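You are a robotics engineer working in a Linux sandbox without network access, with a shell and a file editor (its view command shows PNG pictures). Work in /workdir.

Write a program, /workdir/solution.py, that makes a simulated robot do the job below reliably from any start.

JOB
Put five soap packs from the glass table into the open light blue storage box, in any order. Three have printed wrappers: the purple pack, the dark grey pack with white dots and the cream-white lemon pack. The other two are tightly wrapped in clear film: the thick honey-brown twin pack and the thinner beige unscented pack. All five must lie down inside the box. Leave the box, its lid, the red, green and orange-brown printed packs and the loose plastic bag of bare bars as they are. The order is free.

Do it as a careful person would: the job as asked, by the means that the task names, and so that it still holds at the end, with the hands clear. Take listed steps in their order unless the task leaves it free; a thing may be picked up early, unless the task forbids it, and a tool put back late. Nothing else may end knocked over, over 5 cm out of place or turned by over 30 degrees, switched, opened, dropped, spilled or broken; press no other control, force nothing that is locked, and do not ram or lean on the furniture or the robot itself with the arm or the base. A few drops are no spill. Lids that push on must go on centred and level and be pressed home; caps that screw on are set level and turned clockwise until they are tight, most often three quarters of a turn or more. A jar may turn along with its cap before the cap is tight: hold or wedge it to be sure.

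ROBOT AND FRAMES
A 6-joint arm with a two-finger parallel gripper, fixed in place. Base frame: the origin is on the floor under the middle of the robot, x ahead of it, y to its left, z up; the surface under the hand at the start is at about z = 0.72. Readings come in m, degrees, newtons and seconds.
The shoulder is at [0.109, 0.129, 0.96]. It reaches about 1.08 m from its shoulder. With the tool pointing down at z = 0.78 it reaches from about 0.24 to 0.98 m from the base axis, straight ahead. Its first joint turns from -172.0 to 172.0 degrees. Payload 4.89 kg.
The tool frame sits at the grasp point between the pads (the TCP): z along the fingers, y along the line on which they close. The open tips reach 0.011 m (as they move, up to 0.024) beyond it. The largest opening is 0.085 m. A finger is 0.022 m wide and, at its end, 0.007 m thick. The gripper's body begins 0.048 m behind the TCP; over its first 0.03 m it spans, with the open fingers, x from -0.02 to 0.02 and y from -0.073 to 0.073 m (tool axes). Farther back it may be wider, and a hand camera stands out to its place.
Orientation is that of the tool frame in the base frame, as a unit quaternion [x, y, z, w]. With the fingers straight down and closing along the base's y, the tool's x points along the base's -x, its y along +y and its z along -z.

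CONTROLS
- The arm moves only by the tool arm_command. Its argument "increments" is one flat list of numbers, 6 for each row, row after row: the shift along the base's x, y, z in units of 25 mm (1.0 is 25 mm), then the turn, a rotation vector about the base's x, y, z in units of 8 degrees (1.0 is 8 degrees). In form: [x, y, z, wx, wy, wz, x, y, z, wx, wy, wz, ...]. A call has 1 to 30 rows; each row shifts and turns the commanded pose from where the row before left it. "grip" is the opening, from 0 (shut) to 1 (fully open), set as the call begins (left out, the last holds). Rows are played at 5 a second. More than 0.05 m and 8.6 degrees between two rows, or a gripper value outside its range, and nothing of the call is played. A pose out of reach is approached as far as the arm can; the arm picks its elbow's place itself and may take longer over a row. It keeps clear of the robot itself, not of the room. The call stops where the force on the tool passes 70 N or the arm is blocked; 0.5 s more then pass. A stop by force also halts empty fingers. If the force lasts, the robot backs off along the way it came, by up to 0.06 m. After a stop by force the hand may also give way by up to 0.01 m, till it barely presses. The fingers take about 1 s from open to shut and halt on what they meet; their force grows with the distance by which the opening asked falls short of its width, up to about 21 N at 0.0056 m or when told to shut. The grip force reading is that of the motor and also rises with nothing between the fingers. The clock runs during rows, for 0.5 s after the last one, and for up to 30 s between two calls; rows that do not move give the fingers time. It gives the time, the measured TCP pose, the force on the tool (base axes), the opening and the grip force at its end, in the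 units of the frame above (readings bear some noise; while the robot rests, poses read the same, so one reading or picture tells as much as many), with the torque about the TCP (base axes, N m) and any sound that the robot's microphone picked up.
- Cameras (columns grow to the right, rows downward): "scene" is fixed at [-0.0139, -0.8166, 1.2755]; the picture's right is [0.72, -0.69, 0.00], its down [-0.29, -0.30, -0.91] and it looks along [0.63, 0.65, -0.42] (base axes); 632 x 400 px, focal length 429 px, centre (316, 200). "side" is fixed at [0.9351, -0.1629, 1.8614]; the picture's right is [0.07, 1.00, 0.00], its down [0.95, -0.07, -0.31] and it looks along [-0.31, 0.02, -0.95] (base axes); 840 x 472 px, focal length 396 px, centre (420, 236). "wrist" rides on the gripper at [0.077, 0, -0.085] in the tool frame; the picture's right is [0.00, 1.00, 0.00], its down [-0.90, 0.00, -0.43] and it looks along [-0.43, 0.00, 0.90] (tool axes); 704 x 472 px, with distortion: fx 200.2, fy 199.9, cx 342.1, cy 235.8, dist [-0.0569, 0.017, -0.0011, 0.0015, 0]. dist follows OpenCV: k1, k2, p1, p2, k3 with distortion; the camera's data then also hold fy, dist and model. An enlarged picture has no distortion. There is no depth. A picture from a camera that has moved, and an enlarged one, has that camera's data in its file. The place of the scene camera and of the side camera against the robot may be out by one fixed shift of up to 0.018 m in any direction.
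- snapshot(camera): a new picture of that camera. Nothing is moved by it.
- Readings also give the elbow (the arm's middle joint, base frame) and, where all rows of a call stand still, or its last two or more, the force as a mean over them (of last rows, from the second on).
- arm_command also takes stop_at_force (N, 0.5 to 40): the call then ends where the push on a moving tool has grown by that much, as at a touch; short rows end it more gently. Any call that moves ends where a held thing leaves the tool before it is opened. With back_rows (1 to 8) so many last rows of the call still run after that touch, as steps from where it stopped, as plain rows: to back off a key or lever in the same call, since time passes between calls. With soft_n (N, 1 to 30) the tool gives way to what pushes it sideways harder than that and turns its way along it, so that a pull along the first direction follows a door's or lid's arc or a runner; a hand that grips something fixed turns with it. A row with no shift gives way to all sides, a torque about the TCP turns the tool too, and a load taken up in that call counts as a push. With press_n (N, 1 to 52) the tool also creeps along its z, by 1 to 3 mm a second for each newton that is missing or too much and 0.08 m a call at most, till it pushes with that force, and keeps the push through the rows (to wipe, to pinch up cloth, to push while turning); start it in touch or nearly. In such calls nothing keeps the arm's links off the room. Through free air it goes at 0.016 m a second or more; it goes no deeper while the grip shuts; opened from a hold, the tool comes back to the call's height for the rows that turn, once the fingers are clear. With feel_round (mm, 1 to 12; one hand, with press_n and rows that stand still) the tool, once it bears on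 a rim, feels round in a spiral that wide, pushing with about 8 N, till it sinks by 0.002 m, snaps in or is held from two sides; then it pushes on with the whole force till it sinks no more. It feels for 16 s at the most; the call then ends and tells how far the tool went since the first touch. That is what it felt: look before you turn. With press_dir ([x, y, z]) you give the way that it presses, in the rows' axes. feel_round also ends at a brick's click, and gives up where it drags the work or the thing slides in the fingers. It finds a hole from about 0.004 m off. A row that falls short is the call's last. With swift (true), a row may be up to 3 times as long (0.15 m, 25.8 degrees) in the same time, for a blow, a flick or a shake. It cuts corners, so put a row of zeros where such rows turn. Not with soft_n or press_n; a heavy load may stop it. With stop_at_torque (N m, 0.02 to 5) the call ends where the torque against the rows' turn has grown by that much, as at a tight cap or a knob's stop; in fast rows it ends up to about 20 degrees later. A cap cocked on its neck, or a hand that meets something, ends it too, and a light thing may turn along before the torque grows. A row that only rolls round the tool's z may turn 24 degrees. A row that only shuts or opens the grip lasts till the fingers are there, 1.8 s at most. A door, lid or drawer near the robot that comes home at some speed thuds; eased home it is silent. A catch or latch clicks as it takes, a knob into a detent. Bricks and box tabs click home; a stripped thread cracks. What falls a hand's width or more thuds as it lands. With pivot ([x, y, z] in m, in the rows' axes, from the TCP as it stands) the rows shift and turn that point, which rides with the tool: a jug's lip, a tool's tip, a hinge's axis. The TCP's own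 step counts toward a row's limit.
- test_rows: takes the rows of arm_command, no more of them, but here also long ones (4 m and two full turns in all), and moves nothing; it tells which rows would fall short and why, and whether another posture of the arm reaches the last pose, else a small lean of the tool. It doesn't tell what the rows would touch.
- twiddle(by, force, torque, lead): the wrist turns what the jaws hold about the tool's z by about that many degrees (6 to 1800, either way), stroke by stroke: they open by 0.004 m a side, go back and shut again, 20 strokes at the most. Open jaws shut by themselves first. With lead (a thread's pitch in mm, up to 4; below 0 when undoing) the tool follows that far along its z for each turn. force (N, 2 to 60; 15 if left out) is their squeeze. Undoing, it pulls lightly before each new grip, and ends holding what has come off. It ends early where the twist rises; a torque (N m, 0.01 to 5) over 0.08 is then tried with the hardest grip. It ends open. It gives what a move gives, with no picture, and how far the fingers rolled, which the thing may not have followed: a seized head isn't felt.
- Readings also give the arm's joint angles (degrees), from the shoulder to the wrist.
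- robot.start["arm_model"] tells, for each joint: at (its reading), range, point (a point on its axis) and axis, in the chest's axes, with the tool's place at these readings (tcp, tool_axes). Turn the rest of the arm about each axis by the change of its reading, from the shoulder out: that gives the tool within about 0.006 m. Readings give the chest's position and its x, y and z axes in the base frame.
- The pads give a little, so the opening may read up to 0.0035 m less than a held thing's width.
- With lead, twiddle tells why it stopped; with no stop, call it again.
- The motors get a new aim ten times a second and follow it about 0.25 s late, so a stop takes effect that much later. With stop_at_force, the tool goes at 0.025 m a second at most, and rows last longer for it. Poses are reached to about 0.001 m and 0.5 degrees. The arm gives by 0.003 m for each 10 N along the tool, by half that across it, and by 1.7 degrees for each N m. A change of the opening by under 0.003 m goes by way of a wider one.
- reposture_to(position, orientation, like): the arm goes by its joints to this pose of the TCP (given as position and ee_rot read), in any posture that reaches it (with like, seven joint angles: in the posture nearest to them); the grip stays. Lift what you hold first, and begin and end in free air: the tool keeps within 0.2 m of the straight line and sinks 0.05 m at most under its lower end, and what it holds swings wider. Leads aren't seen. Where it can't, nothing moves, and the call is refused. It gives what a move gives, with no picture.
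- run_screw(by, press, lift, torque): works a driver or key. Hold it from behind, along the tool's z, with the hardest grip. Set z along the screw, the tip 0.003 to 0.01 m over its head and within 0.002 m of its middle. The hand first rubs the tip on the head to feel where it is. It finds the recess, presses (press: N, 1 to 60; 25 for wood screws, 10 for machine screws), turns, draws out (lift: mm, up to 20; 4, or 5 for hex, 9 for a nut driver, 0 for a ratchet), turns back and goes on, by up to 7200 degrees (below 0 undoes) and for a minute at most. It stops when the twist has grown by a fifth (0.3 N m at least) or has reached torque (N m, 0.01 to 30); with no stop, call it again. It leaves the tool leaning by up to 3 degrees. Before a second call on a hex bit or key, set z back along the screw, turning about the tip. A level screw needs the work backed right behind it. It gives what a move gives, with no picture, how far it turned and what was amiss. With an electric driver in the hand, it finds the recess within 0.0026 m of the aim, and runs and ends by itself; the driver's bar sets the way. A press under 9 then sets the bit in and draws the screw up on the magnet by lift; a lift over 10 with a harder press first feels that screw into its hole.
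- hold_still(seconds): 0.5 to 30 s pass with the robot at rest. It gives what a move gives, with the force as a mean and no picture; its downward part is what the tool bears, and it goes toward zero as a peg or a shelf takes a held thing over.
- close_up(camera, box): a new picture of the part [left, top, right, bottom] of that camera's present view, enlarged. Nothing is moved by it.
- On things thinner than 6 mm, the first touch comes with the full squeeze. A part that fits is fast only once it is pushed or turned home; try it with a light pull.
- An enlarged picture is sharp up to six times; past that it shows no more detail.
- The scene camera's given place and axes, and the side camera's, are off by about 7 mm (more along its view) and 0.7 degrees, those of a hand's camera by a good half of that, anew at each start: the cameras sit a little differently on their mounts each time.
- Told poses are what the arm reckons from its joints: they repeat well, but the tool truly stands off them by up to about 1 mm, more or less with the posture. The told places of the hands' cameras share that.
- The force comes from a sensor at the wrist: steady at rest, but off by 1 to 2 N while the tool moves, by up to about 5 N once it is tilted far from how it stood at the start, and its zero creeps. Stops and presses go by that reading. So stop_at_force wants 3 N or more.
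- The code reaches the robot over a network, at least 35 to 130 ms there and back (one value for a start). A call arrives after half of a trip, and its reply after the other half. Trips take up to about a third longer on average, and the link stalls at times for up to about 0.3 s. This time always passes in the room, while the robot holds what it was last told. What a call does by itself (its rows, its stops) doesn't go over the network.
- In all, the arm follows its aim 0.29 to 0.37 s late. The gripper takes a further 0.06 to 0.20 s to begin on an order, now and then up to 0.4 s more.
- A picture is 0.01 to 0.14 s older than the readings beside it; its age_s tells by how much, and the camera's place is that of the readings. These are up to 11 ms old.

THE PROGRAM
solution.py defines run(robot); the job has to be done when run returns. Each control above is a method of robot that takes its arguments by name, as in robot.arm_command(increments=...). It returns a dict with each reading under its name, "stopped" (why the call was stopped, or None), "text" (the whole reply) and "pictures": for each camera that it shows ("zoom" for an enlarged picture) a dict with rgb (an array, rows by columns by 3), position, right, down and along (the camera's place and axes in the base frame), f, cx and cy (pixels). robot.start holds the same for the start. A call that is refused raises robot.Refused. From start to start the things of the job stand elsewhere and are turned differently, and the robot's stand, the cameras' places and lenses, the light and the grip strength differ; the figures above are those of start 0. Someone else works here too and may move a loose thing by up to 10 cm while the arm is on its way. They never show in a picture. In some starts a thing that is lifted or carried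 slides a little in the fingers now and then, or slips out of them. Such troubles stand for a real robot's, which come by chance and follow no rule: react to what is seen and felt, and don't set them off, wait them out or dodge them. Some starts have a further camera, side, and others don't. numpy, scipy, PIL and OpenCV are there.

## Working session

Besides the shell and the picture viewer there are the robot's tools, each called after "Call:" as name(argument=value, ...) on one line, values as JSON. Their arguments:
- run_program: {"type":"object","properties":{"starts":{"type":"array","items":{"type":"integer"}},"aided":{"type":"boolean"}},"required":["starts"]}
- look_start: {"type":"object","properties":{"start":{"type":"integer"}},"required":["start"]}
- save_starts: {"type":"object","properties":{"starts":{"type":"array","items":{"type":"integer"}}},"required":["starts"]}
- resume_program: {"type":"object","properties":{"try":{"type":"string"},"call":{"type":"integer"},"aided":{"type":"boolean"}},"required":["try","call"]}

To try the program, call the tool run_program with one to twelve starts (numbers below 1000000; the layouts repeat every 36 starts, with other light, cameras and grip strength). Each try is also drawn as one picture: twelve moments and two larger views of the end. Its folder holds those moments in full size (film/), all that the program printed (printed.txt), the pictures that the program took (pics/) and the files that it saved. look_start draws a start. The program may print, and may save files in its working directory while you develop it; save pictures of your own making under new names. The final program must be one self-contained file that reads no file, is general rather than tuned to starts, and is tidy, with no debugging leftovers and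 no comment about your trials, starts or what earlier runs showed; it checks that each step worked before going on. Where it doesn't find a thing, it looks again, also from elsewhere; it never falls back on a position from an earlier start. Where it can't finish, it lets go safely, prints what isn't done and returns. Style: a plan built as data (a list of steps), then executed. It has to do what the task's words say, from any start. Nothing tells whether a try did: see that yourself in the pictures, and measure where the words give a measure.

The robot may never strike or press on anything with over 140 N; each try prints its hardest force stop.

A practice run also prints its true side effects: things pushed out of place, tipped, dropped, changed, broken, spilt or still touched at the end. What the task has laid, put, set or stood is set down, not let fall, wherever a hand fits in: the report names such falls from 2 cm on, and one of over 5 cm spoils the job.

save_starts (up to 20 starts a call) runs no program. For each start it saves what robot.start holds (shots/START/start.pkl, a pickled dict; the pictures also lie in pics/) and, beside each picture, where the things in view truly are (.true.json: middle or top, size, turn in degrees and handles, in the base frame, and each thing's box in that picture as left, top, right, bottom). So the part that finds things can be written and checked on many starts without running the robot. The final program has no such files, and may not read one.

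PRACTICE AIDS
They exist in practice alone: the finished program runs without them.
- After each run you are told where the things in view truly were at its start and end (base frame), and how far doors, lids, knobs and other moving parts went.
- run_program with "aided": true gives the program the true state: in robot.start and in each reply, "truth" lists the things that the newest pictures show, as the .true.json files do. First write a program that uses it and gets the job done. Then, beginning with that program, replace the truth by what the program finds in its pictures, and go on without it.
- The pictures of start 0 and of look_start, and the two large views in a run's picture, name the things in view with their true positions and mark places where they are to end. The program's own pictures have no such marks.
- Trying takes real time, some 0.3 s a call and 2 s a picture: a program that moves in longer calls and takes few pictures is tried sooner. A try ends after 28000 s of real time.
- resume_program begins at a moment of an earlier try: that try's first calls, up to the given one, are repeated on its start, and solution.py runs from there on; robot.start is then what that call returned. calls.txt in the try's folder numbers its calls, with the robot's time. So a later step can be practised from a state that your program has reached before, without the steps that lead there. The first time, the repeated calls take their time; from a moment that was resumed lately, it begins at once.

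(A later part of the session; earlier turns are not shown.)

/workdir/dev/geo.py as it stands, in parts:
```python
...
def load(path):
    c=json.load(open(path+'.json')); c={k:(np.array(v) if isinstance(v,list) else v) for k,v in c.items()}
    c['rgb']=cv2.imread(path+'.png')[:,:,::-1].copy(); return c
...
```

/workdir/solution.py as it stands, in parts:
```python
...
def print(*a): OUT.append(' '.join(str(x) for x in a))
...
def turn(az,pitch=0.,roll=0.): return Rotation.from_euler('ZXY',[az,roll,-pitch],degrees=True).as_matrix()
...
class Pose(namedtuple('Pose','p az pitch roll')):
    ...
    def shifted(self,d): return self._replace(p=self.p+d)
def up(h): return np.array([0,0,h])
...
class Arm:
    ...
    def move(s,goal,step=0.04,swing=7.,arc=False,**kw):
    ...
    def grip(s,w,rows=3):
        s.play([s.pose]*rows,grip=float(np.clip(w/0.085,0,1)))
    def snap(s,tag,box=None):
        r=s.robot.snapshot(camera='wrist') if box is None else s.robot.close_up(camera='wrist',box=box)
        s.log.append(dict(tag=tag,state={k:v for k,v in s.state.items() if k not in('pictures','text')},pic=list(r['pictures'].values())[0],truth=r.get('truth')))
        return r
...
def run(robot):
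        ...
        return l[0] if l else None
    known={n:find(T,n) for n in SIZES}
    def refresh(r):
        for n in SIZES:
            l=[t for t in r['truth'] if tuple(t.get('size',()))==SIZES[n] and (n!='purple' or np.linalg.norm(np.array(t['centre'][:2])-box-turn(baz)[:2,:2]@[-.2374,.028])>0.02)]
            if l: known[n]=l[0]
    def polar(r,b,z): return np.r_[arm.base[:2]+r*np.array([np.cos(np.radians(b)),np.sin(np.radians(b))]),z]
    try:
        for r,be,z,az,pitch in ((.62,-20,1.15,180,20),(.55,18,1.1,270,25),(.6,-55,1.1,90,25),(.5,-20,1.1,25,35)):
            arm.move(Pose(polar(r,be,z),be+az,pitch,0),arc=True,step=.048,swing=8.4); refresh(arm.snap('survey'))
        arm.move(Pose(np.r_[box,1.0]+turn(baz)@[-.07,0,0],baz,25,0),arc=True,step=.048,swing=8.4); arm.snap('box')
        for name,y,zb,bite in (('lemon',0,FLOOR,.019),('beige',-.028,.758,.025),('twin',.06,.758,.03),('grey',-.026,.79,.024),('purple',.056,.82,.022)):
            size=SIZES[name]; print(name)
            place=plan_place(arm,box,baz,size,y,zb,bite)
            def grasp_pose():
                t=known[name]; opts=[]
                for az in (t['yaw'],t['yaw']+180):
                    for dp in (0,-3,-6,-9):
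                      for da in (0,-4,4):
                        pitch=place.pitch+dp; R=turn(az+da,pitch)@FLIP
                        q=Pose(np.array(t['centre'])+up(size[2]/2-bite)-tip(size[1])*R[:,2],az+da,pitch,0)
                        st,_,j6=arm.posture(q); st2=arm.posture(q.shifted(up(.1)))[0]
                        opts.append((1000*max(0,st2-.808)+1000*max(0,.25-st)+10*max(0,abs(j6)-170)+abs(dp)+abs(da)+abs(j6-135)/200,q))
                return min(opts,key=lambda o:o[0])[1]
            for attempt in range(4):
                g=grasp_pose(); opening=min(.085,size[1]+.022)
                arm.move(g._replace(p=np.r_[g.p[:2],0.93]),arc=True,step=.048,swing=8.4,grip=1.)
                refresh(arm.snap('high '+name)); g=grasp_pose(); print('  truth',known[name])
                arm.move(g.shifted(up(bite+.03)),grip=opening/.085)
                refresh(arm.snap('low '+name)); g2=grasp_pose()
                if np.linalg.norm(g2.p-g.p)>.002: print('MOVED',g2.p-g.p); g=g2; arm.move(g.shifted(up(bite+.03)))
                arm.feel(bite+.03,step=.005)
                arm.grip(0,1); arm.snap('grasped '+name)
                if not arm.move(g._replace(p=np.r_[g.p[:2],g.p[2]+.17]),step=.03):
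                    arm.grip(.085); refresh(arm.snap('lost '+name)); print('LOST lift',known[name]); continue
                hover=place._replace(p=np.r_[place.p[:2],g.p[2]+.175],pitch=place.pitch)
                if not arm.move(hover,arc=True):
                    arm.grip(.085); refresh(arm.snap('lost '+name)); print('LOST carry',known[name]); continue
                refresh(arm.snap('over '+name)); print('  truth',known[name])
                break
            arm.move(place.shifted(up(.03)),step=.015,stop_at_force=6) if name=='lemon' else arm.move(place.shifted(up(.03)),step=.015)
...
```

```bash
cd /workdir; for s in 23 0 4 14 5 10; do echo == $s; grep -nE "LOST|MOVED|left the|down by|place|^[a-z]+$" runs/005_start$s/trace.txt | sed 's/np.float64//g; s/Pose(p=array([^)]*),//' | cut -c1-150 | grep -vE "place|down by" | tr '\n' ' ' ; echo; grep -E "truth" runs/005_start$s/trace.txt | sed -E "s/.*centre': (\[[^]]*\]).*'yaw': ([-0-9.]+), 'tilt': ([0-9]+).*/\1 \2 t\3/" | paste - - - | cut -c1-200; done
```

```text
== 23
7:lemon 14:  mv t=37.6 err [  0.5  -0.  -39.7] F [-0.4, 0.3, 1.4] w 0.0 26.9 j 43.5 66.1 stopped in row 8: the held thing left the tool; the commanded pose is 16:LOST lift {'name': 'soap pack', 'centre': [0.893, 0.093, 0.735], 'size': [0.115, 0.056, 0.03], 'yaw': 107.0, 'tilt': 0, 'foot_top_z': [0.72, 0.75]} 32:beige 49:twin 56:  mv t=115.9 err [-0.2  0.6 -3.1] F [-0.2, 0.1, 0.3] w 0.0 20.3 j 78.1 62.7 stopped in row 9: the held thing left the tool; the commanded pose is n 58:LOST lift {'name': 'twin soap pack', 'centre': [0.539, -0.525, 0.751], 'size': [0.123, 0.062, 0.062], 'yaw': 54.0, 'tilt': 0, 'foot_top_z': [0.72,  74:grey 81:  mv t=159.8 err [ 0.3  0.1 -2.3] F [0.4, 0.8, -0.8] w 0.0 28.7 j 120.7 99.8 stopped in row 9: the held thing left the tool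; the commanded pose is  83:LOST lift {'name': 'soap pack', 'centre': [0.473, -0.333, 0.736], 'size': [0.119, 0.056, 0.032], 'yaw': 26.0, 'tilt': 0, 'foot_top_z': [0.72, 0.752 89:  mv t=172.7 err [ -0.2   0.7 -45.8] F [-0.3, 0.5, -0.2] w 0.0 25.8 j 120.1 92.5 stopped in row 8: the held thing left the tool; the commanded pose 91:LOST lift {'name': 'soap pack', 'centre': [0.472, -0.333, 0.736], 'size': [0.119, 0.056, 0.032], 'yaw': 26.0, 'tilt': 0, 'foot_top_z': [0.72, 0.752 97:  mv t=186.7 err [-0.1  0.   0.6] F [0.3, 0.2, -1.0] w 0.0 26.8 j 116.8 92.3 stopped in row 9: the held thing left the tool; the commanded pose is  99:LOST lift {'name': 'soap pack', 'centre': [0.461, -0.328, 0.736], 'size': [0.119, 0.056, 0.032], 'yaw': 22.0, 'tilt': 0, 'foot_top_z': [0.72, 0.752 115:purple 
[0.896, 0.095, 0.735] 108.0 t0	[0.893, 0.093, 0.735] 107.0 t0	[0.99, -0.277, 0.911] 25.0 t12
[1.004, -0.281, 0.738] 25.0 t0	[0.683, -0.317, 0.737] 91.0 t0	[1.011, -0.302, 0.913] 25.0 t20
[1.019, -0.307, 0.773] 26.0 t6	[0.523, -0.514, 0.751] 53.0 t0	[0.539, -0.525, 0.751] 54.0 t0
[0.959, -0.222, 0.923] 25.0 t6	[0.977, -0.223, 0.789] 25.0 t0	[0.472, -0.313, 0.736] 20.0 t0
[0.473, -0.333, 0.736] 26.0 t0	[0.472, -0.333, 0.736] 26.0 t0	[0.461, -0.328, 0.736] 22.0 t0
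[1.008, -0.301, 0.911] 25.0 t14	[1.017, -0.304, 0.806] 25.0 t6	[0.649, -0.603, 0.734] 74.0 t0
[0.975, -0.229, 0.906] 25.0 t0	[0.98, -0.23, 0.834] 25.0 t0	
== 0
7:lemon 24:beige 41:twin 58:grey 77:purple 
[0.644, 0.168, 0.735] 111.0 t0	[0.9, -0.181, 0.91] 25.0 t0	[0.9, -0.181, 0.738] 25.0 t0
[0.553, -0.28, 0.737] -21.0 t0	[0.914, -0.206, 0.912] 25.0 t0	[0.915, -0.207, 0.773] 25.0 t5
[0.579, -0.454, 0.751] 91.0 t0	[0.878, -0.125, 0.927] 25.0 t6	[0.877, -0.123, 0.789] 25.0 t0
[0.346, -0.076, 0.736] 68.0 t0	[0.913, -0.204, 0.91] -156.0 t0	[0.914, -0.204, 0.806] -155.0 t5
[0.409, -0.456, 0.734] -169.0 t0	[0.879, -0.13, 0.908] -154.0 t0	[0.88, -0.129, 0.834] -154.0 t0
== 4
7:lemon 24:beige 41:twin 58:grey 75:purple 80:MOVED [-0.026 -0.068  0.001] 85:  mv t=172.1 err [-485.8    1.9   -4.4] F [2.4, 0.4, -0.9] w 0.0 18.2 j 99.5 62.0 stopped in row 8: the held thing left the tool; the commanded pos 87:LOST carry {'name': 'soap pack', 'centre': [0.306, -0.449, 0.735], 'size': [0.109, 0.062, 0.029], 'yaw': 57.0, 'tilt': 0, 'foot_top_z': [0.72, 0.74 
[0.721, -0.012, 0.735] -176.0 t0	[0.857, -0.546, 0.91] 160.0 t12	[0.868, -0.557, 0.738] 160.0 t0
[0.612, -0.354, 0.737] 46.0 t0	[0.851, -0.574, 0.912] -20.0 t12	[0.859, -0.582, 0.773] -20.0 t6
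[0.391, -0.258, 0.751] 135.0 t0	[0.876, -0.492, 0.925] -20.0 t6	[0.886, -0.495, 0.789] -20.0 t0
[0.499, -0.015, 0.736] 34.0 t0	[0.856, -0.575, 0.909] -20.0 t1	[0.864, -0.581, 0.806] -21.0 t6
[0.309, -0.367, 0.734] 61.0 t0	[0.306, -0.449, 0.735] 57.0 t0	[0.874, -0.495, 0.908] -20.0 t0
[0.883, -0.501, 0.834] -20.0 t0		
== 14
7:lemon 14:  mv t=37.3 err [ 0.1 -0.3 -0.9] F [-0.7, 0.2, -0.3] w 0.0 20.9 j 100.0 73.6 stopped in row 9: the held thing left the tool; the commanded pose is  16:LOST lift {'name': 'soap pack', 'centre': [0.686, 0.133, 0.735], 'size': [0.115, 0.056, 0.03], 'yaw': 56.0, 'tilt': 0, 'foot_top_z': [0.72, 0.75]} 32:beige 49:twin 66:grey 83:purple 
[0.647, 0.119, 0.735] 101.0 t0	[0.686, 0.133, 0.735] 56.0 t0	[0.95, -0.182, 0.91] 25.0 t0
[0.95, -0.182, 0.738] 25.0 t0	[0.633, -0.218, 0.737] 91.0 t0	[0.966, -0.205, 0.907] 25.0 t1
[0.966, -0.206, 0.773] 25.0 t5	[0.637, -0.351, 0.751] -124.0 t0	[0.929, -0.126, 0.926] -155.0 t6
[0.928, -0.124, 0.789] -155.0 t0	[0.504, -0.105, 0.736] 139.0 t0	[0.964, -0.204, 0.911] 25.0 t0
[0.965, -0.204, 0.806] 25.0 t5	[0.583, -0.513, 0.735] -92.0 t0	[0.929, -0.13, 0.909] -155.0 t0
[0.929, -0.129, 0.834] -155.0 t0		
== 5
7:lemon 24:beige 29:MOVED [-0.025  0.017  0.   ] 43:twin 60:grey 77:purple 
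[0.822, 0.226, 0.735] 176.0 t0	[0.985, -0.176, 0.909] 25.0 t2	[1.003, -0.179, 0.738] 25.0 t0
[0.683, -0.218, 0.737] 91.0 t0	[1.002, -0.202, 0.911] 25.0 t10	[1.014, -0.206, 0.773] 25.0 t6
[0.731, -0.387, 0.751] -23.0 t0	[0.959, -0.123, 0.926] 25.0 t6	[0.977, -0.122, 0.789] 25.0 t0
[0.484, -0.231, 0.736] 132.0 t0	[1.012, -0.197, 0.91] 25.0 t2	[1.022, -0.2, 0.806] 25.0 t6
[0.491, -0.445, 0.734] -121.0 t0	[0.978, -0.129, 0.909] -156.0 t0	[0.979, -0.129, 0.834] -156.0 t0
== 10
7:lemon 12:MOVED [ 0.053 -0.005  0.   ] 26:beige 43:twin 60:grey 77:purple 
[0.74, 0.089, 0.735] -178.0 t0	[0.899, -0.231, 0.909] 25.0 t0	[0.9, -0.231, 0.738] 25.0 t0
[0.441, -0.234, 0.737] 178.0 t0	[0.915, -0.254, 0.911] -154.0 t0	[0.916, -0.255, 0.773] -155.0 t5
[0.62, -0.449, 0.751] -176.0 t0	[0.877, -0.175, 0.926] -154.0 t6	[0.877, -0.173, 0.789] -155.0 t0
[0.308, -0.143, 0.736] -106.0 t0	[0.914, -0.252, 0.91] -155.0 t0	[0.915, -0.253, 0.806] -155.0 t5
[0.303, -0.306, 0.734] 150.0 t0	[0.88, -0.18, 0.908] 25.0 t1	[0.879, -0.178, 0.834] 25.0 t0
```

```bash
cd /workdir; python3 - <<'E'
import pickle,cv2,numpy as np
rows=[]
for s in (23,0,4,14,5,10):
    L=pickle.load(open(f'runs/005_start{s}/log.pkl','rb'))
    row=[]
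    for n in ('lemon','beige','twin','grey','purple'):
        e=[e for e in L if e['tag']=='low '+n][0]
        row.append(e['pic']['rgb'][110:350,242:442,::-1])
    for n in ('over beige','over purple','after purple'):
        e=[e for e in L if e['tag']==n][0]
        row.append(e['pic']['rgb'][110:350,212:472,::-1])
    rows.append(np.hstack(row))
cv2.imwrite('dev/a.png',np.vstack(rows))
E
```

```text
(no output)
```

View /workdir/dev/a.png

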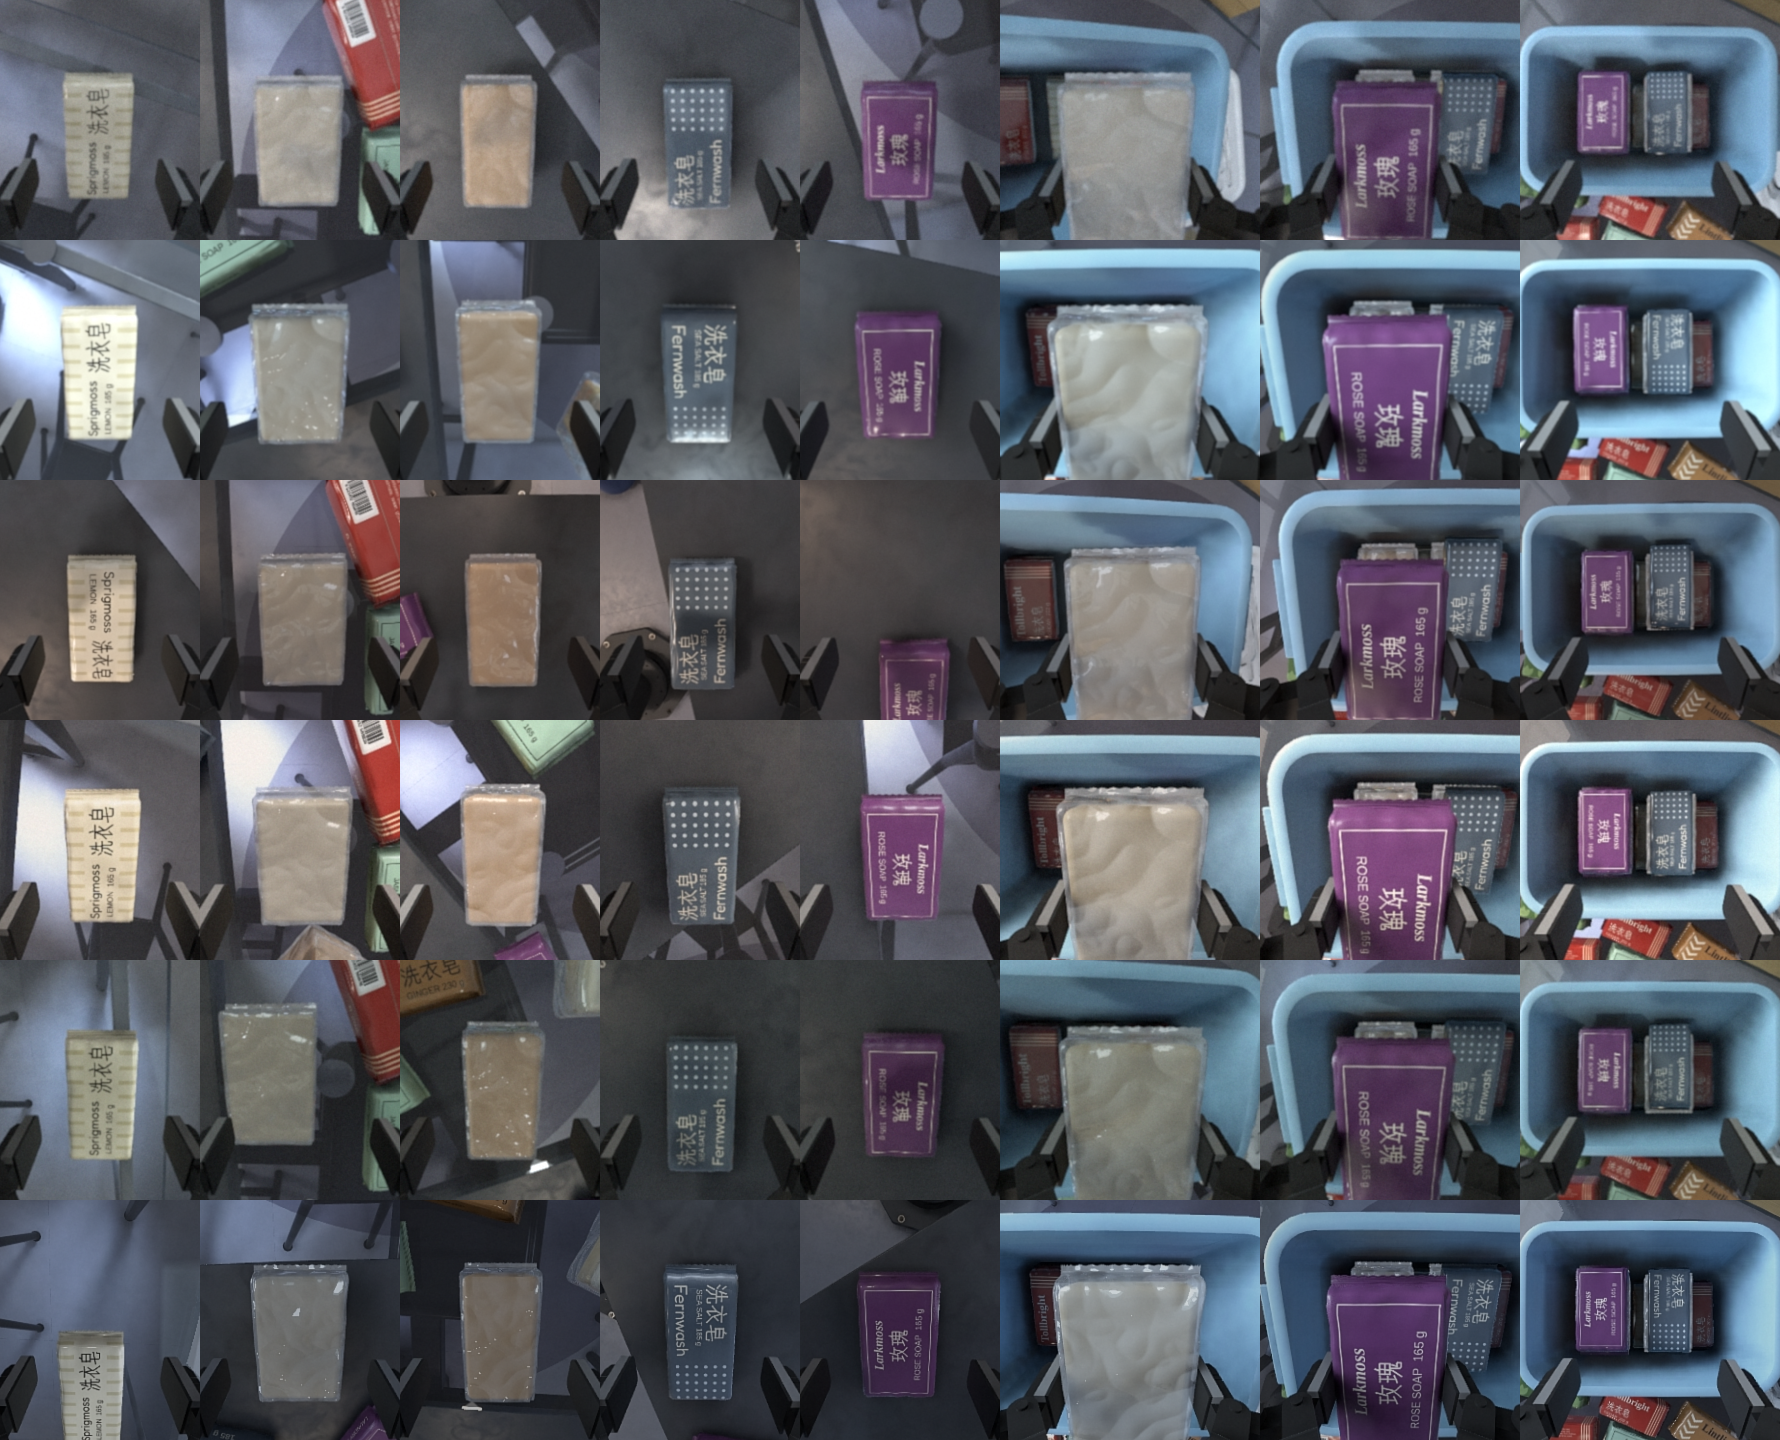

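```bash
cd /workdir; python3 - <<'E'
s=open('solution.py').read()
a=s.index("        for r,be,z,az,pitch in"); b=s.index("        for name,y,zb,bite in")
s=s[:a]+'''        arm.log.append(dict(tag='start',state={k:v for k,v in arm.state.items() if k not in('pictures','text')},pic=robot.start['pictures']['wrist'],truth=T))
        arm.move(Pose(polar(.5,0,1.15),25,40,0),arc=True,step=.048,swing=8.4); arm.snap('overview')
        arm.move(Pose(np.r_[box,1.0]+turn(baz)@[-.08,0,0],baz,25,0),arc=True,step=.048,swing=8.4); arm.snap('box')
        b0=np.degrees(np.arctan2(box[1],box[0]-.06))
        for r,be,z,az,pitch in ((.48,-5,1.08,30,30),(.6,-42,1.08,90,25),(.68,-5,1.1,180,25),(.58,28,1.08,260,25)):
            arm.move(Pose(polar(r,be+b0,z),be+b0+az,pitch,0),arc=True,step=.048,swing=8.4); refresh(arm.snap('survey'))
'''+s[b:]
s=s.replace("""                arm.move(g._replace(p=np.r_[g.p[:2],0.93]),arc=True,step=.048,swing=8.4,grip=1.)
                refresh(arm.snap('high '+name)); g=grasp_pose(); print('  truth',known[name])
""","""                c=np.r_[known[name]['centre'][:2],0.92]
                for side in (-.075,.075):
                    arm.move(Pose(c+turn(g.az)@[-.055,side,0],g.az,20,0),arc=True,step=.048,swing=8.4,grip=1.)
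                    refresh(arm.snap('high '+name))
                g=grasp_pose(); print('  truth',known[name])
""")
s=s.replace("range(4):\n                g=grasp","range(9):\n                g=grasp")
s=s.replace("g=g2; arm.move(g.shifted(up(bite+.03)))","g=g2; arm.move(g.shifted(up(bite+.03))); refresh(arm.snap('low '+name))")
s=s.replace("arm.grip(0,1); arm.snap('grasped '+name)","arm.grip(0,1)")
open('solution.py','w').write(s)
E
cp solution.py dev/aided.py
```

```text
(no output)
```

Call:
run_program(starts=[37,38,39,42,43,44,45,47,48,49,51,52], aided=true)

```text
start 37: the program ran to its end; ended at 262 s after 144 calls; force stops 0; side effects: none; picture: runs/006_start37/film.png
truly, at the start (base frame, m): twin soap pack middle [0.63, -0.51, 0.751], turned 94.0 degrees; storage box middle [1.003, -0.23, 0.795], turned -65.0 degrees; soap pack middle [0.845, 0.15, 0.735], turned 25.0 degrees; soap pack middle [0.404, -0.083, 0.736], turned -133.0 degrees; soap pack middle [0.683, -0.268, 0.737], turned 91.0 degrees; soap pack middle [0.442, -0.493, 0.734], turned -171.0 degrees
truly, at the end (base frame, m): twin soap pack middle [0.978, -0.173, 0.789], turned 25.0 degrees; storage box middle [1.003, -0.23, 0.795], turned -65.0 degrees; soap pack middle [1.0, -0.232, 0.738], turned 25.0 degrees; soap pack middle [1.021, -0.251, 0.806], turned 25.0 degrees; soap pack middle [1.02, -0.254, 0.773], turned 25.0 degrees; soap pack middle [0.98, -0.18, 0.834], turned -155.0 degrees; blue box right latch middle [1.069, -0.371, 0.831], turned to 168.0 degrees (shut 0.0, open 168.0); blue box left latch middle [0.937, -0.089, 0.831], turned to 168.0 degrees (shut 0.0, open 168.0); soap pack middle [1.033, -0.296, 0.74], turned 26.0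 degrees; soap pack middle [0.971, -0.162, 0.74], turned 24.0 degrees; soap pack middle [0.845, -0.275, 0.737], turned -89.0 degrees; soap pack middle [0.829, -0.134, 0.742], turned -77.0 degrees; soap pack middle [0.855, -0.405, 0.74], turned -100.0 degrees; soap pack middle [0.776, -0.305, 0.735], turned -86.0 degrees; soap pack middle [0.748, -0.188, 0.737], turned -66.0 degrees; lid carry handle middle [1.016, -0.469, 0.738], turned to -0.0 degrees (shut 0.0, open 90.0)
truly, parts that move: blue box right latch turns from 0 (shut) to 168 (open) degrees: 168 at the start, 168 to 168 on the way, 168 at the end; blue box left latch turns from 0 (shut) to 168 (open) degrees: 168 at the start, 168 to 168 on the way, 168 at the end; lid carry handle turns from 0 (shut) to 90 (open) degrees: -0 at the start, -0 to -0 on the way, -0 at the end

start 38: the program ran to its end; ended at 211 s after 99 calls; force stops 0; side effects: none; picture: runs/006_start38/film.png
truly, at the start (base frame, m): twin soap pack middle [0.456, -0.492, 0.751], turned 175.0 degrees; storage box middle [0.953, -0.23, 0.795], turned -65.0 degrees; soap pack middle [0.686, 0.128, 0.735], turned 1.0 degrees; soap pack middle [0.395, -0.087, 0.736], turned 39.0 degrees; soap pack middle [0.496, -0.199, 0.737], turned 0.0 degrees; soap pack middle [0.601, -0.648, 0.735], turned 158.0 degrees
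truly, at the end (base frame, m): twin soap pack middle [0.928, -0.174, 0.789], turned -155.0 degrees; storage box middle [0.953, -0.23, 0.795], turned -65.0 degrees; soap pack middle [0.95, -0.232, 0.738], turned -155.0 degrees; soap pack middle [0.965, -0.254, 0.806], turned -155.0 degrees; soap pack middle [0.966, -0.256, 0.773], turned 25.0 degrees; soap pack middle [0.929, -0.18, 0.834], turned -154.0 degrees; blue box left latch middle [0.887, -0.089, 0.831], turned to 168.0 degrees (shut 0.0, open 168.0); soap pack middle [0.984, -0.298, 0.74], turned 26.0 degrees; soap pack middle [0.922, -0.162, 0.74], turned 24.0 degrees; soap pack middle [0.795, -0.275, 0.737], turned -89.0 degrees; soap pack middle [0.779, -0.134, 0.742], turned -77.0 degrees; soap pack middle [0.805, -0.405, 0.74], turned -100.0 degrees; soap pack middle [0.726, -0.305, 0.735], turned -86.0 degrees; soap pack middle [0.698, -0.188, 0.737], turned -66.0 degrees; lid carry handle middle [0.966, -0.469, 0.738], turned to -0.0 degrees (shut 0.0, open 90.0); box lid middle [0.982, -0.488, 0.731], turned -140.0 degrees
truly, parts that move: blue box left latch turns from 0 (shut) to 168 (open) degrees: 168 at the start, 168 to 168 on the way, 168 at the end; lid carry handle turns from 0 (shut) to 90 (open) degrees: -0 at the start, -0 to -0 on the way, -0 at the end

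start 39: the program ran to its end; ended at 194 s after 97 calls; force stops 0; side effects: none; picture: runs/006_start39/film.png
truly, at the start (base frame, m): twin soap pack middle [0.692, -0.537, 0.751], turned -97.0 degrees; storage box middle [1.003, -0.18, 0.795], turned -65.0 degrees; soap pack middle [0.826, 0.091, 0.735], turned 115.0 degrees; soap pack middle [0.635, -0.058, 0.736], turned 79.0 degrees; soap pack middle [0.683, -0.218, 0.737], turned 91.0 degrees; soap pack middle [0.527, -0.586, 0.734], turned 87.0 degrees
truly, at the end (base frame, m): twin soap pack middle [0.977, -0.123, 0.789], turned -155.0 degrees; storage box middle [1.003, -0.18, 0.795], turned -65.0 degrees; soap pack middle [1.003, -0.179, 0.738], turned 25.0 degrees; soap pack middle [1.021, -0.201, 0.806], turned 25.0 degrees; soap pack middle [1.016, -0.205, 0.773], turned 25.0 degrees; soap pack middle [0.979, -0.129, 0.834], turned 25.0 degrees; blue box right latch middle [1.069, -0.321, 0.831], turned to 168.0 degrees (shut 0.0, open 168.0); blue box left latch middle [0.937, -0.039, 0.831], turned to 168.0 degrees (shut 0.0, open 168.0); soap pack middle [1.034, -0.248, 0.74], turned 26.0 degrees; soap pack middle [0.971, -0.111, 0.74], turned 24.0 degrees; soap pack middle [0.845, -0.225, 0.737], turned -89.0 degrees; soap pack middle [0.829, -0.084, 0.742], turned -77.0 degrees; soap pack middle [0.855, -0.355, 0.74], turned -100.0 degrees; soap pack middle [0.776, -0.255, 0.735], turned -86.0 degrees; soap pack middle [0.748, -0.138, 0.737], turned -66.0 degrees; lid carry handle middle [1.016, -0.419, 0.738], turned to -0.0 degrees (shut 0.0, open 90.0)
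truly, parts that move: blue box left latch turns from 0 (shut) to 168 (open) degrees: 168 at the start, 168 to 168 on the way, 168 at the end; blue box right latch turns from 0 (shut) to 168 (open) degrees: 168 at the start, 168 to 168 on the way, 168 at the end; lid carry handle turns from 0 (shut) to 90 (open) degrees: -0 at the start, -0 to -0 on the way, -0 at the end

start 42: the program ran to its end; ended at 203 s after 99 calls; force stops 0; side effects: none; picture: runs/006_start42/film.png
truly, at the start (base frame, m): twin soap pack middle [0.572, -0.451, 0.751], turned 104.0 degrees; storage box middle [0.903, -0.23, 0.795], turned -65.0 degrees; soap pack middle [0.467, -0.204, 0.735], turned 73.0 degrees; soap pack middle [0.315, -0.161, 0.736], turned 29.0 degrees; soap pack middle [0.583, -0.268, 0.737], turned 91.0 degrees; soap pack middle [0.332, -0.343, 0.734], turned -136.0 degrees
truly, at the end (base frame, m): twin soap pack middle [0.877, -0.174, 0.789], turned 25.0 degrees; storage box middle [0.903, -0.23, 0.795], turned -65.0 degrees; soap pack middle [0.9, -0.232, 0.738], turned 26.0 degrees; soap pack middle [0.915, -0.254, 0.806], turned -155.0 degrees; soap pack middle [0.915, -0.256, 0.773], turned 25.0 degrees; soap pack middle [0.879, -0.18, 0.834], turned -155.0 degrees; blue box left latch middle [0.837, -0.089, 0.831], turned to 168.0 degrees (shut 0.0, open 168.0); blue box right latch middle [0.969, -0.371, 0.831], turned to 168.0 degrees (shut 0.0, open 168.0); soap pack middle [0.872, -0.163, 0.74], turned 24.0 degrees; soap pack middle [0.935, -0.298, 0.74], turned 26.0 degrees; soap pack middle [0.745, -0.275, 0.737], turned -89.0 degrees; soap pack middle [0.729, -0.134, 0.742], turned -77.0 degrees; soap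 pack middle [0.755, -0.405, 0.74], turned -100.0 degrees; soap pack middle [0.676, -0.305, 0.735], turned -86.0 degrees; soap pack middle [0.648, -0.188, 0.737], turned -66.0 degrees; lid carry handle middle [0.916, -0.469, 0.738], turned to -0.0 degrees (shut 0.0, open 90.0)
truly, parts that move: blue box left latch turns from 0 (shut) to 168 (open) degrees: 168 at the start, 168 to 168 on the way, 168 at the end; blue box right latch turns from 0 (shut) to 168 (open) degrees: 168 at the start, 168 to 168 on the way, 168 at the end; lid carry handle turns from 0 (shut) to 90 (open) degrees: -0 at the start, -0 to -0 on the way, -0 at the end

start 43: the program ran to its end; ended at 302 s after 166 calls; force stops 0; side effects: none; picture: runs/006_start43/film.png
truly, at the start (base frame, m): twin soap pack middle [0.698, -0.389, 0.751], turned -153.0 degrees; storage box middle [1.003, -0.18, 0.795], turned -65.0 degrees; soap pack middle [0.544, -0.047, 0.735], turned 168.0 degrees; soap pack middle [0.4, -0.166, 0.736], turned 6.0 degrees; soap pack middle [0.683, -0.217, 0.737], turned 91.0 degrees; soap pack middle [0.455, -0.319, 0.734], turned -40.0 degrees; blue box left latch middle [0.937, -0.039, 0.831], turned to 168.0 degrees (shut 0.0, open 168.0); soap pack middle [0.748, -0.138, 0.737], turned -66.0 degrees; soap pack middle [0.829, -0.083, 0.742], turned -77.0 degrees
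truly, at the end (base frame, m): twin soap pack middle [0.978, -0.124, 0.789], turned -155.0 degrees; storage box middle [1.003, -0.18, 0.795], turned -65.0 degrees; soap pack middle [1.004, -0.18, 0.738], turned -155.0 degrees; soap pack middle [1.021, -0.2, 0.806], turned -155.0 degrees; soap pack middle [1.014, -0.205, 0.773], turned 25.0 degrees; soap pack middle [0.979, -0.13, 0.834], turned 25.0 degrees; blue box left latch middle [0.937, -0.039, 0.831], turned to 168.0 degrees (shut 0.0, open 168.0); soap pack middle [1.034, -0.248, 0.74], turned 26.0 degrees; soap pack middle [0.972, -0.112, 0.74], turned 24.0 degrees; soap pack middle [0.845, -0.225, 0.737], turned -89.0 degrees; soap pack middle [0.829, -0.083, 0.742], turned -77.0 degrees; soap pack middle [0.855, -0.355, 0.74], turned -100.0 degrees; soap pack middle [0.776, -0.255, 0.735], turned -86.0 degrees; soap pack middle [0.748, -0.138, 0.737], turned -66.0 degrees; lid carry handle middle [1.016, -0.419, 0.738], turned to -0.0 degrees (shut 0.0, open 90.0); box lid middle [1.032, -0.438, 0.731], turned -140.0 degrees
truly, parts that move: blue box left latch turns from 0 (shut) to 168 (open) degrees: 168 at the start, 168 to 168 on the way, 168 at the end; lid carry handle turns from 0 (shut) to 90 (open) degrees: -0 at the start, -0 to -0 on the way, -0 at the end

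start 44: the program ran to its end; ended at 245 s after 134 calls; force stops 0; side effects: none; picture: runs/006_start44/film.png
truly, at the start (base frame, m): twin soap pack middle [0.649, -0.391, 0.751], turned -10.0 degrees; storage box middle [0.953, -0.18, 0.795], turned -65.0 degrees; soap pack middle [0.44, -0.031, 0.735], turned 12.0 degrees; soap pack middle [0.373, -0.241, 0.736], turned -56.0 degrees; soap pack middle [0.613, -0.267, 0.737], turned 175.0 degrees; soap pack middle [0.382, -0.501, 0.734], turned -145.0 degrees; soap pack middle [0.698, -0.138, 0.737], turned -66.0 degrees; soap pack middle [0.726, -0.255, 0.735], turned -86.0 degrees; soap pack middle [0.779, -0.084, 0.742], turned -77.0 degrees; blue box left latch middle [0.887, -0.039, 0.831], turned to 168.0 degrees (shut 0.0, open 168.0); soap pack middle [0.795, -0.225, 0.737], turned -89.0 degrees
truly, at the end (base frame, m): twin soap pack middle [0.927, -0.124, 0.789], turned 25.0 degrees; storage box middle [0.953, -0.18, 0.795], turned -65.0 degrees; soap pack middle [0.949, -0.182, 0.738], turned 25.0 degrees; soap pack middle [0.964, -0.205, 0.806], turned -155.0 degrees; soap pack middle [0.964, -0.206, 0.773], turned -155.0 degrees; soap pack middle [0.93, -0.13, 0.834], turned -154.0 degrees; blue box right latch middle [1.019, -0.321, 0.831], turned to 168.0 degrees (shut 0.0, open 168.0); blue box left latch middle [0.887, -0.039, 0.831], turned to 168.0 degrees (shut 0.0, open 168.0); soap pack middle [0.984, -0.247, 0.74], turned 26.0 degrees; soap pack middle [0.922, -0.112, 0.74], turned 24.0 degrees; soap pack middle [0.795, -0.225, 0.737], turned -89.0 degrees; soap pack middle [0.779, -0.084, 0.742], turned -77.0 degrees; soap pack middle [0.805, -0.355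, 0.74], turned -100.0 degrees; soap pack middle [0.726, -0.255, 0.735], turned -86.0 degrees; soap pack middle [0.698, -0.138, 0.737], turned -66.0 degrees; lid carry handle middle [0.966, -0.419, 0.738], turned to -0.0 degrees (shut 0.0, open 90.0)
truly, parts that move: blue box left latch turns from 0 (shut) to 168 (open) degrees: 168 at the start, 168 to 168 on the way, 168 at the end; blue box right latch turns from 0 (shut) to 168 (open) degrees: 168 at the start, 168 to 168 on the way, 168 at the end; lid carry handle turns from 0 (shut) to 90 (open) degrees: -0 at the start, -0 to -0 on the way, -0 at the end

start 45: the program ran to its end; ended at 199 s after 98 calls; force stops 0; side effects: none; picture: runs/006_start45/film.png
truly, at the start (base frame, m): twin soap pack middle [0.492, -0.464, 0.751], turned -7.0 degrees; storage box middle [0.953, -0.23, 0.795], turned -65.0 degrees; soap pack middle [0.761, 0.158, 0.735], turned -106.0 degrees; soap pack middle [0.412, -0.132, 0.736], turned -61.0 degrees; soap pack middle [0.603, -0.343, 0.737], turned -175.0 degrees; soap pack middle [0.341, -0.544, 0.734], turned 65.0 degrees; soap pack middle [0.698, -0.188, 0.737], turned -66.0 degrees; soap pack middle [0.726, -0.305, 0.735], turned -86.0 degrees; soap pack middle [0.779, -0.134, 0.742], turned -77.0 degrees
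truly, at the end (base frame, m): twin soap pack middle [0.927, -0.173, 0.789], turned 25.0 degrees; storage box middle [0.953, -0.23, 0.795], turned -65.0 degrees; soap pack middle [0.949, -0.233, 0.738], turned -155.0 degrees; soap pack middle [0.964, -0.254, 0.806], turned -155.0 degrees; soap pack middle [0.965, -0.255, 0.773], turned -155.0 degrees; soap pack middle [0.93, -0.18, 0.834], turned 25.0 degrees; blue box left latch middle [0.887, -0.089, 0.831], turned to 168.0 degrees (shut 0.0, open 168.0); soap pack middle [0.922, -0.163, 0.74], turned 24.0 degrees; soap pack middle [0.985, -0.298, 0.74], turned 26.0 degrees; soap pack middle [0.795, -0.275, 0.737], turned -89.0 degrees; soap pack middle [0.779, -0.134, 0.742], turned -77.0 degrees; soap pack middle [0.805, -0.405, 0.74], turned -100.0 degrees; soap pack middle [0.726, -0.305, 0.735], turned -86.0 degrees; soap pack middle [0.698, -0.188, 0.737], turned -66.0 degrees; lid carry handle middle [0.966, -0.469, 0.738], turned to -0.0 degrees (shut 0.0, open 90.0); box lid middle [0.982, -0.488, 0.731], turned -140.0 degrees
truly, parts that move: blue box left latch turns from 0 (shut) to 168 (open) degrees: 168 at the start, 168 to 168 on the way, 168 at the end; lid carry handle turns from 0 (shut) to 90 (open) degrees: -0 at the start, -0 to -0 on the way, -0 at the end

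start 47: the program ran to its end; ended at 231 s after 130 calls; force stops 0; side effects: none; picture: runs/006_start47/film.png
truly, at the start (base frame, m): twin soap pack middle [0.637, -0.351, 0.751], turned -124.0 degrees; storage box middle [0.953, -0.18, 0.795], turned -65.0 degrees; soap pack middle [0.435, 0.072, 0.735], turned -35.0 degrees; soap pack middle [0.5, -0.118, 0.736], turned -128.0 degrees; soap pack middle [0.633, -0.217, 0.737], turned 91.0 degrees; soap pack middle [0.409, -0.558, 0.734], turned -74.0 degrees
truly, at the end (base frame, m): twin soap pack middle [0.927, -0.124, 0.789], turned -155.0 degrees; storage box middle [0.953, -0.18, 0.795], turned -65.0 degrees; soap pack middle [0.95, -0.182, 0.738], turned -155.0 degrees; soap pack middle [0.965, -0.203, 0.806], turned -155.0 degrees; soap pack middle [0.964, -0.205, 0.773], turned 25.0 degrees; soap pack middle [0.93, -0.13, 0.834], turned -155.0 degrees; blue box right latch middle [1.019, -0.321, 0.831], turned to 168.0 degrees (shut 0.0, open 168.0); blue box left latch middle [0.887, -0.039, 0.831], turned to 168.0 degrees (shut 0.0, open 168.0); soap pack middle [0.922, -0.113, 0.74], turned 24.0 degrees; soap pack middle [0.984, -0.247, 0.74], turned 27.0 degrees; soap pack middle [0.795, -0.225, 0.737], turned -89.0 degrees; soap pack middle [0.779, -0.083, 0.742], turned -77.0 degrees; soap pack middle [0.805, -0.355, 0.74], turned -100.0 degrees; soap pack middle [0.726, -0.255, 0.735], turned -86.0 degrees; soap pack middle [0.698, -0.138, 0.737], turned -66.0 degrees; lid carry handle middle [0.966, -0.419, 0.738], turned to -0.0 degrees (shut 0.0, open 90.0)
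truly, parts that move: blue box right latch turns from 0 (shut) to 168 (open) degrees: 168 at the start, 168 to 168 on the way, 168 at the end; blue box left latch turns from 0 (shut) to 168 (open) degrees: 168 at the start, 168 to 168 on the way, 168 at the end; lid carry handle turns from 0 (shut) to 90 (open) degrees: -0 at the start, -0 to -0 on the way, -0 at the end

start 48: the program ran to its end; ended at 222 s after 111 calls; force stops 0; side effects: none; picture: runs/006_start48/film.png
truly, at the start (base frame, m): twin soap pack middle [0.618, -0.414, 0.751], turned 5.0 degrees; storage box middle [0.903, -0.23, 0.795], turned -65.0 degrees; soap pack middle [0.757, 0.155, 0.735], turned -75.0 degrees; soap pack middle [0.439, -0.065, 0.736], turned -34.0 degrees; soap pack middle [0.343, -0.234, 0.737], turned -27.0 degrees; soap pack middle [0.476, -0.636, 0.735], turned -97.0 degrees
truly, at the end (base frame, m): twin soap pack middle [0.877, -0.172, 0.789], turned 25.0 degrees; storage box middle [0.903, -0.23, 0.795], turned -65.0 degrees; soap pack middle [0.899, -0.23, 0.738], turned -155.0 degrees; soap pack middle [0.914, -0.253, 0.806], turned -155.0 degrees; soap pack middle [0.915, -0.255, 0.773], turned 25.0 degrees; soap pack middle [0.879, -0.179, 0.834], turned -155.0 degrees; blue box left latch middle [0.837, -0.089, 0.831], turned to 168.0 degrees (shut 0.0, open 168.0); soap pack middle [0.933, -0.296, 0.74], turned 26.0 degrees; soap pack middle [0.871, -0.161, 0.74], turned 23.0 degrees; soap pack middle [0.745, -0.275, 0.737], turned -89.0 degrees; soap pack middle [0.729, -0.133, 0.742], turned -77.0 degrees; soap pack middle [0.755, -0.405, 0.74], turned -100.0 degrees; soap pack middle [0.676, -0.305, 0.735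], turned -86.0 degrees; soap pack middle [0.648, -0.188, 0.737], turned -66.0 degrees; lid carry handle middle [0.916, -0.469, 0.738], turned to -0.0 degrees (shut 0.0, open 90.0); box lid middle [0.932, -0.488, 0.731], turned -140.0 degrees
truly, parts that move: blue box left latch turns from 0 (shut) to 168 (open) degrees: 168 at the start, 168 to 168 on the way, 168 at the end; lid carry handle turns from 0 (shut) to 90 (open) degrees: -0 at the start, -0 to -0 on the way, -0 at the end; blue box right latch turns from 0 (shut) to 168 (open) degrees: 168 at the start, 168 to 168 on the way, 168 at the end

start 49: the program ran to its end; ended at 273 s after 156 calls; force stops 0; side effects: none; picture: runs/006_start49/film.png
truly, at the start (base frame, m): twin soap pack middle [0.52, -0.418, 0.751], turned -98.0 degrees; storage box middle [1.003, -0.23, 0.795], turned -65.0 degrees; soap pack middle [0.503, -0.012, 0.735], turned 157.0 degrees; soap pack middle [0.548, -0.219, 0.736], turned -6.0 degrees; soap pack middle [0.683, -0.268, 0.737], turned 91.0 degrees; soap pack middle [0.557, -0.563, 0.735], turned -41.0 degrees; soap pack middle [0.748, -0.188, 0.737], turned -66.0 degrees
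truly, at the end (base frame, m): twin soap pack middle [0.977, -0.173, 0.789], turned -156.0 degrees; storage box middle [1.003, -0.23, 0.795], turned -65.0 degrees; soap pack middle [0.999, -0.233, 0.738], turned 25.0 degrees; soap pack middle [1.021, -0.251, 0.806], turned 25.0 degrees; soap pack middle [1.02, -0.254, 0.773], turned 25.0 degrees; soap pack middle [0.979, -0.18, 0.834], turned 25.0 degrees; blue box right latch middle [1.069, -0.371, 0.831], turned to 168.0 degrees (shut 0.0, open 168.0); soap pack middle [1.032, -0.294, 0.74], turned 25.0 degrees; soap pack middle [0.972, -0.162, 0.74], turned 24.0 degrees; soap pack middle [0.845, -0.275, 0.737], turned -89.0 degrees; soap pack middle [0.829, -0.134, 0.742], turned -77.0 degrees; soap pack middle [0.855, -0.405, 0.74], turned -100.0 degrees; soap pack middle [0.776, -0.305, 0.735], turned -86.0 degrees; soap pack middle [0.748, -0.188, 0.737], turned -66.0 degrees; lid carry handle middle [1.016, -0.469, 0.738], turned to -0.0 degrees (shut 0.0, open 90.0); box lid middle [1.032, -0.488, 0.731], turned -140.0 degrees
truly, parts that move: blue box right latch turns from 0 (shut) to 168 (open) degrees: 168 at the start, 168 to 168 on the way, 168 at the end; blue box left latch turns from 0 (shut) to 168 (open) degrees: 168 at the start, 168 to 168 on the way, 168 at the end; lid carry handle turns from 0 (shut) to 90 (open) degrees: -0 at the start, -0 to -0 on the way, -0 at the end

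start 51: the program ran to its end; ended at 203 s after 98 calls; force stops 0; side effects: none; picture: runs/006_start51/film.png
truly, at the start (base frame, m): twin soap pack middle [0.574, -0.408, 0.751], turned 73.0 degrees; storage box middle [0.903, -0.18, 0.795], turned -65.0 degrees; soap pack middle [0.791, 0.132, 0.735], turned -118.0 degrees; soap pack middle [0.33, -0.095, 0.736], turned 175.0 degrees; soap pack middle [0.583, -0.217, 0.737], turned 91.0 degrees; soap pack middle [0.305, -0.496, 0.734], turned 100.0 degrees
truly, at the end (base frame, m): twin soap pack middle [0.877, -0.123, 0.789], turned 25.0 degrees; storage box middle [0.903, -0.18, 0.795], turned -65.0 degrees; soap pack middle [0.899, -0.181, 0.738], turned -155.0 degrees; soap pack middle [0.916, -0.204, 0.806], turned 25.0 degrees; soap pack middle [0.915, -0.205, 0.773], turned 25.0 degrees; soap pack middle [0.879, -0.13, 0.834], turned 25.0 degrees; blue box left latch middle [0.837, -0.039, 0.831], turned to 168.0 degrees (shut 0.0, open 168.0); soap pack middle [0.934, -0.247, 0.74], turned 26.0 degrees; soap pack middle [0.872, -0.112, 0.74], turned 24.0 degrees; soap pack middle [0.745, -0.225, 0.737], turned -89.0 degrees; soap pack middle [0.729, -0.083, 0.742], turned -77.0 degrees; soap pack middle [0.755, -0.355, 0.74], turned -100.0 degrees; soap pack middle [0.676, -0.255, 0.735], turned -86.0 degrees; soap pack middle [0.648, -0.138, 0.737], turned -66.0 degrees; lid carry handle middle [0.916, -0.419, 0.738], turned to -0.0 degrees (shut 0.0, open 90.0); box lid middle [0.932, -0.438, 0.731], turned -140.0 degrees
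truly, parts that move: blue box left latch turns from 0 (shut) to 168 (open) degrees: 168 at the start, 168 to 168 on the way, 168 at the end; lid carry handle turns from 0 (shut) to 90 (open) degrees: -0 at the start, -0 to -0 on the way, -0 at the end; blue box right latch turns from 0 (shut) to 168 (open) degrees: 168 at the start, 168 to 168 on the way, 168 at the end

start 52: the program ran to its end; ended at 193 s after 99 calls; force stops 0; side effects: none; picture: runs/006_start52/film.png
truly, at the start (base frame, m): twin soap pack middle [0.587, -0.401, 0.751], turned -124.0 degrees; storage box middle [0.903, -0.23, 0.795], turned -65.0 degrees; soap pack middle [0.448, 0.028, 0.735], turned -96.0 degrees; soap pack middle [0.37, -0.145, 0.736], turned 118.0 degrees; soap pack middle [0.583, -0.267, 0.737], turned 91.0 degrees; soap pack middle [0.36, -0.679, 0.734], turned 14.0 degrees; soap pack middle [0.648, -0.188, 0.737], turned -66.0 degrees; soap pack middle [0.676, -0.305, 0.735], turned -86.0 degrees
truly, at the end (base frame, m): twin soap pack middle [0.876, -0.174, 0.789], turned -155.0 degrees; storage box middle [0.903, -0.23, 0.795], turned -65.0 degrees; soap pack middle [0.9, -0.231, 0.738], turned -155.0 degrees; soap pack middle [0.914, -0.254, 0.806], turned 25.0 degrees; soap pack middle [0.916, -0.255, 0.773], turned 25.0 degrees; soap pack middle [0.88, -0.179, 0.834], turned 25.0 degrees; blue box left latch middle [0.837, -0.089, 0.831], turned to 168.0 degrees (shut 0.0, open 168.0); soap pack middle [0.872, -0.162, 0.74], turned 24.0 degrees; soap pack middle [0.934, -0.298, 0.74], turned 26.0 degrees; soap pack middle [0.745, -0.275, 0.737], turned -89.0 degrees; soap pack middle [0.729, -0.133, 0.742], turned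 -77.0 degrees; soap pack middle [0.755, -0.405, 0.74], turned -100.0 degrees; soap pack middle [0.676, -0.305, 0.735], turned -86.0 degrees; soap pack middle [0.648, -0.188, 0.737], turned -66.0 degrees; lid carry handle middle [0.916, -0.469, 0.738], turned to -0.0 degrees (shut 0.0, open 90.0); box lid middle [0.932, -0.488, 0.731], turned -140.0 degrees
truly, parts that move: blue box left latch turns from 0 (shut) to 168 (open) degrees: 168 at the start, 168 to 168 on the way, 168 at the end; lid carry handle turns from 0 (shut) to 90 (open) degrees: -0 at the start, -0 to -0 on the way, -0 at the end; blue box right latch turns from 0 (shut) to 168 (open) degrees: 168 at the start, 168 to 168 on the way, 168 at the end
```

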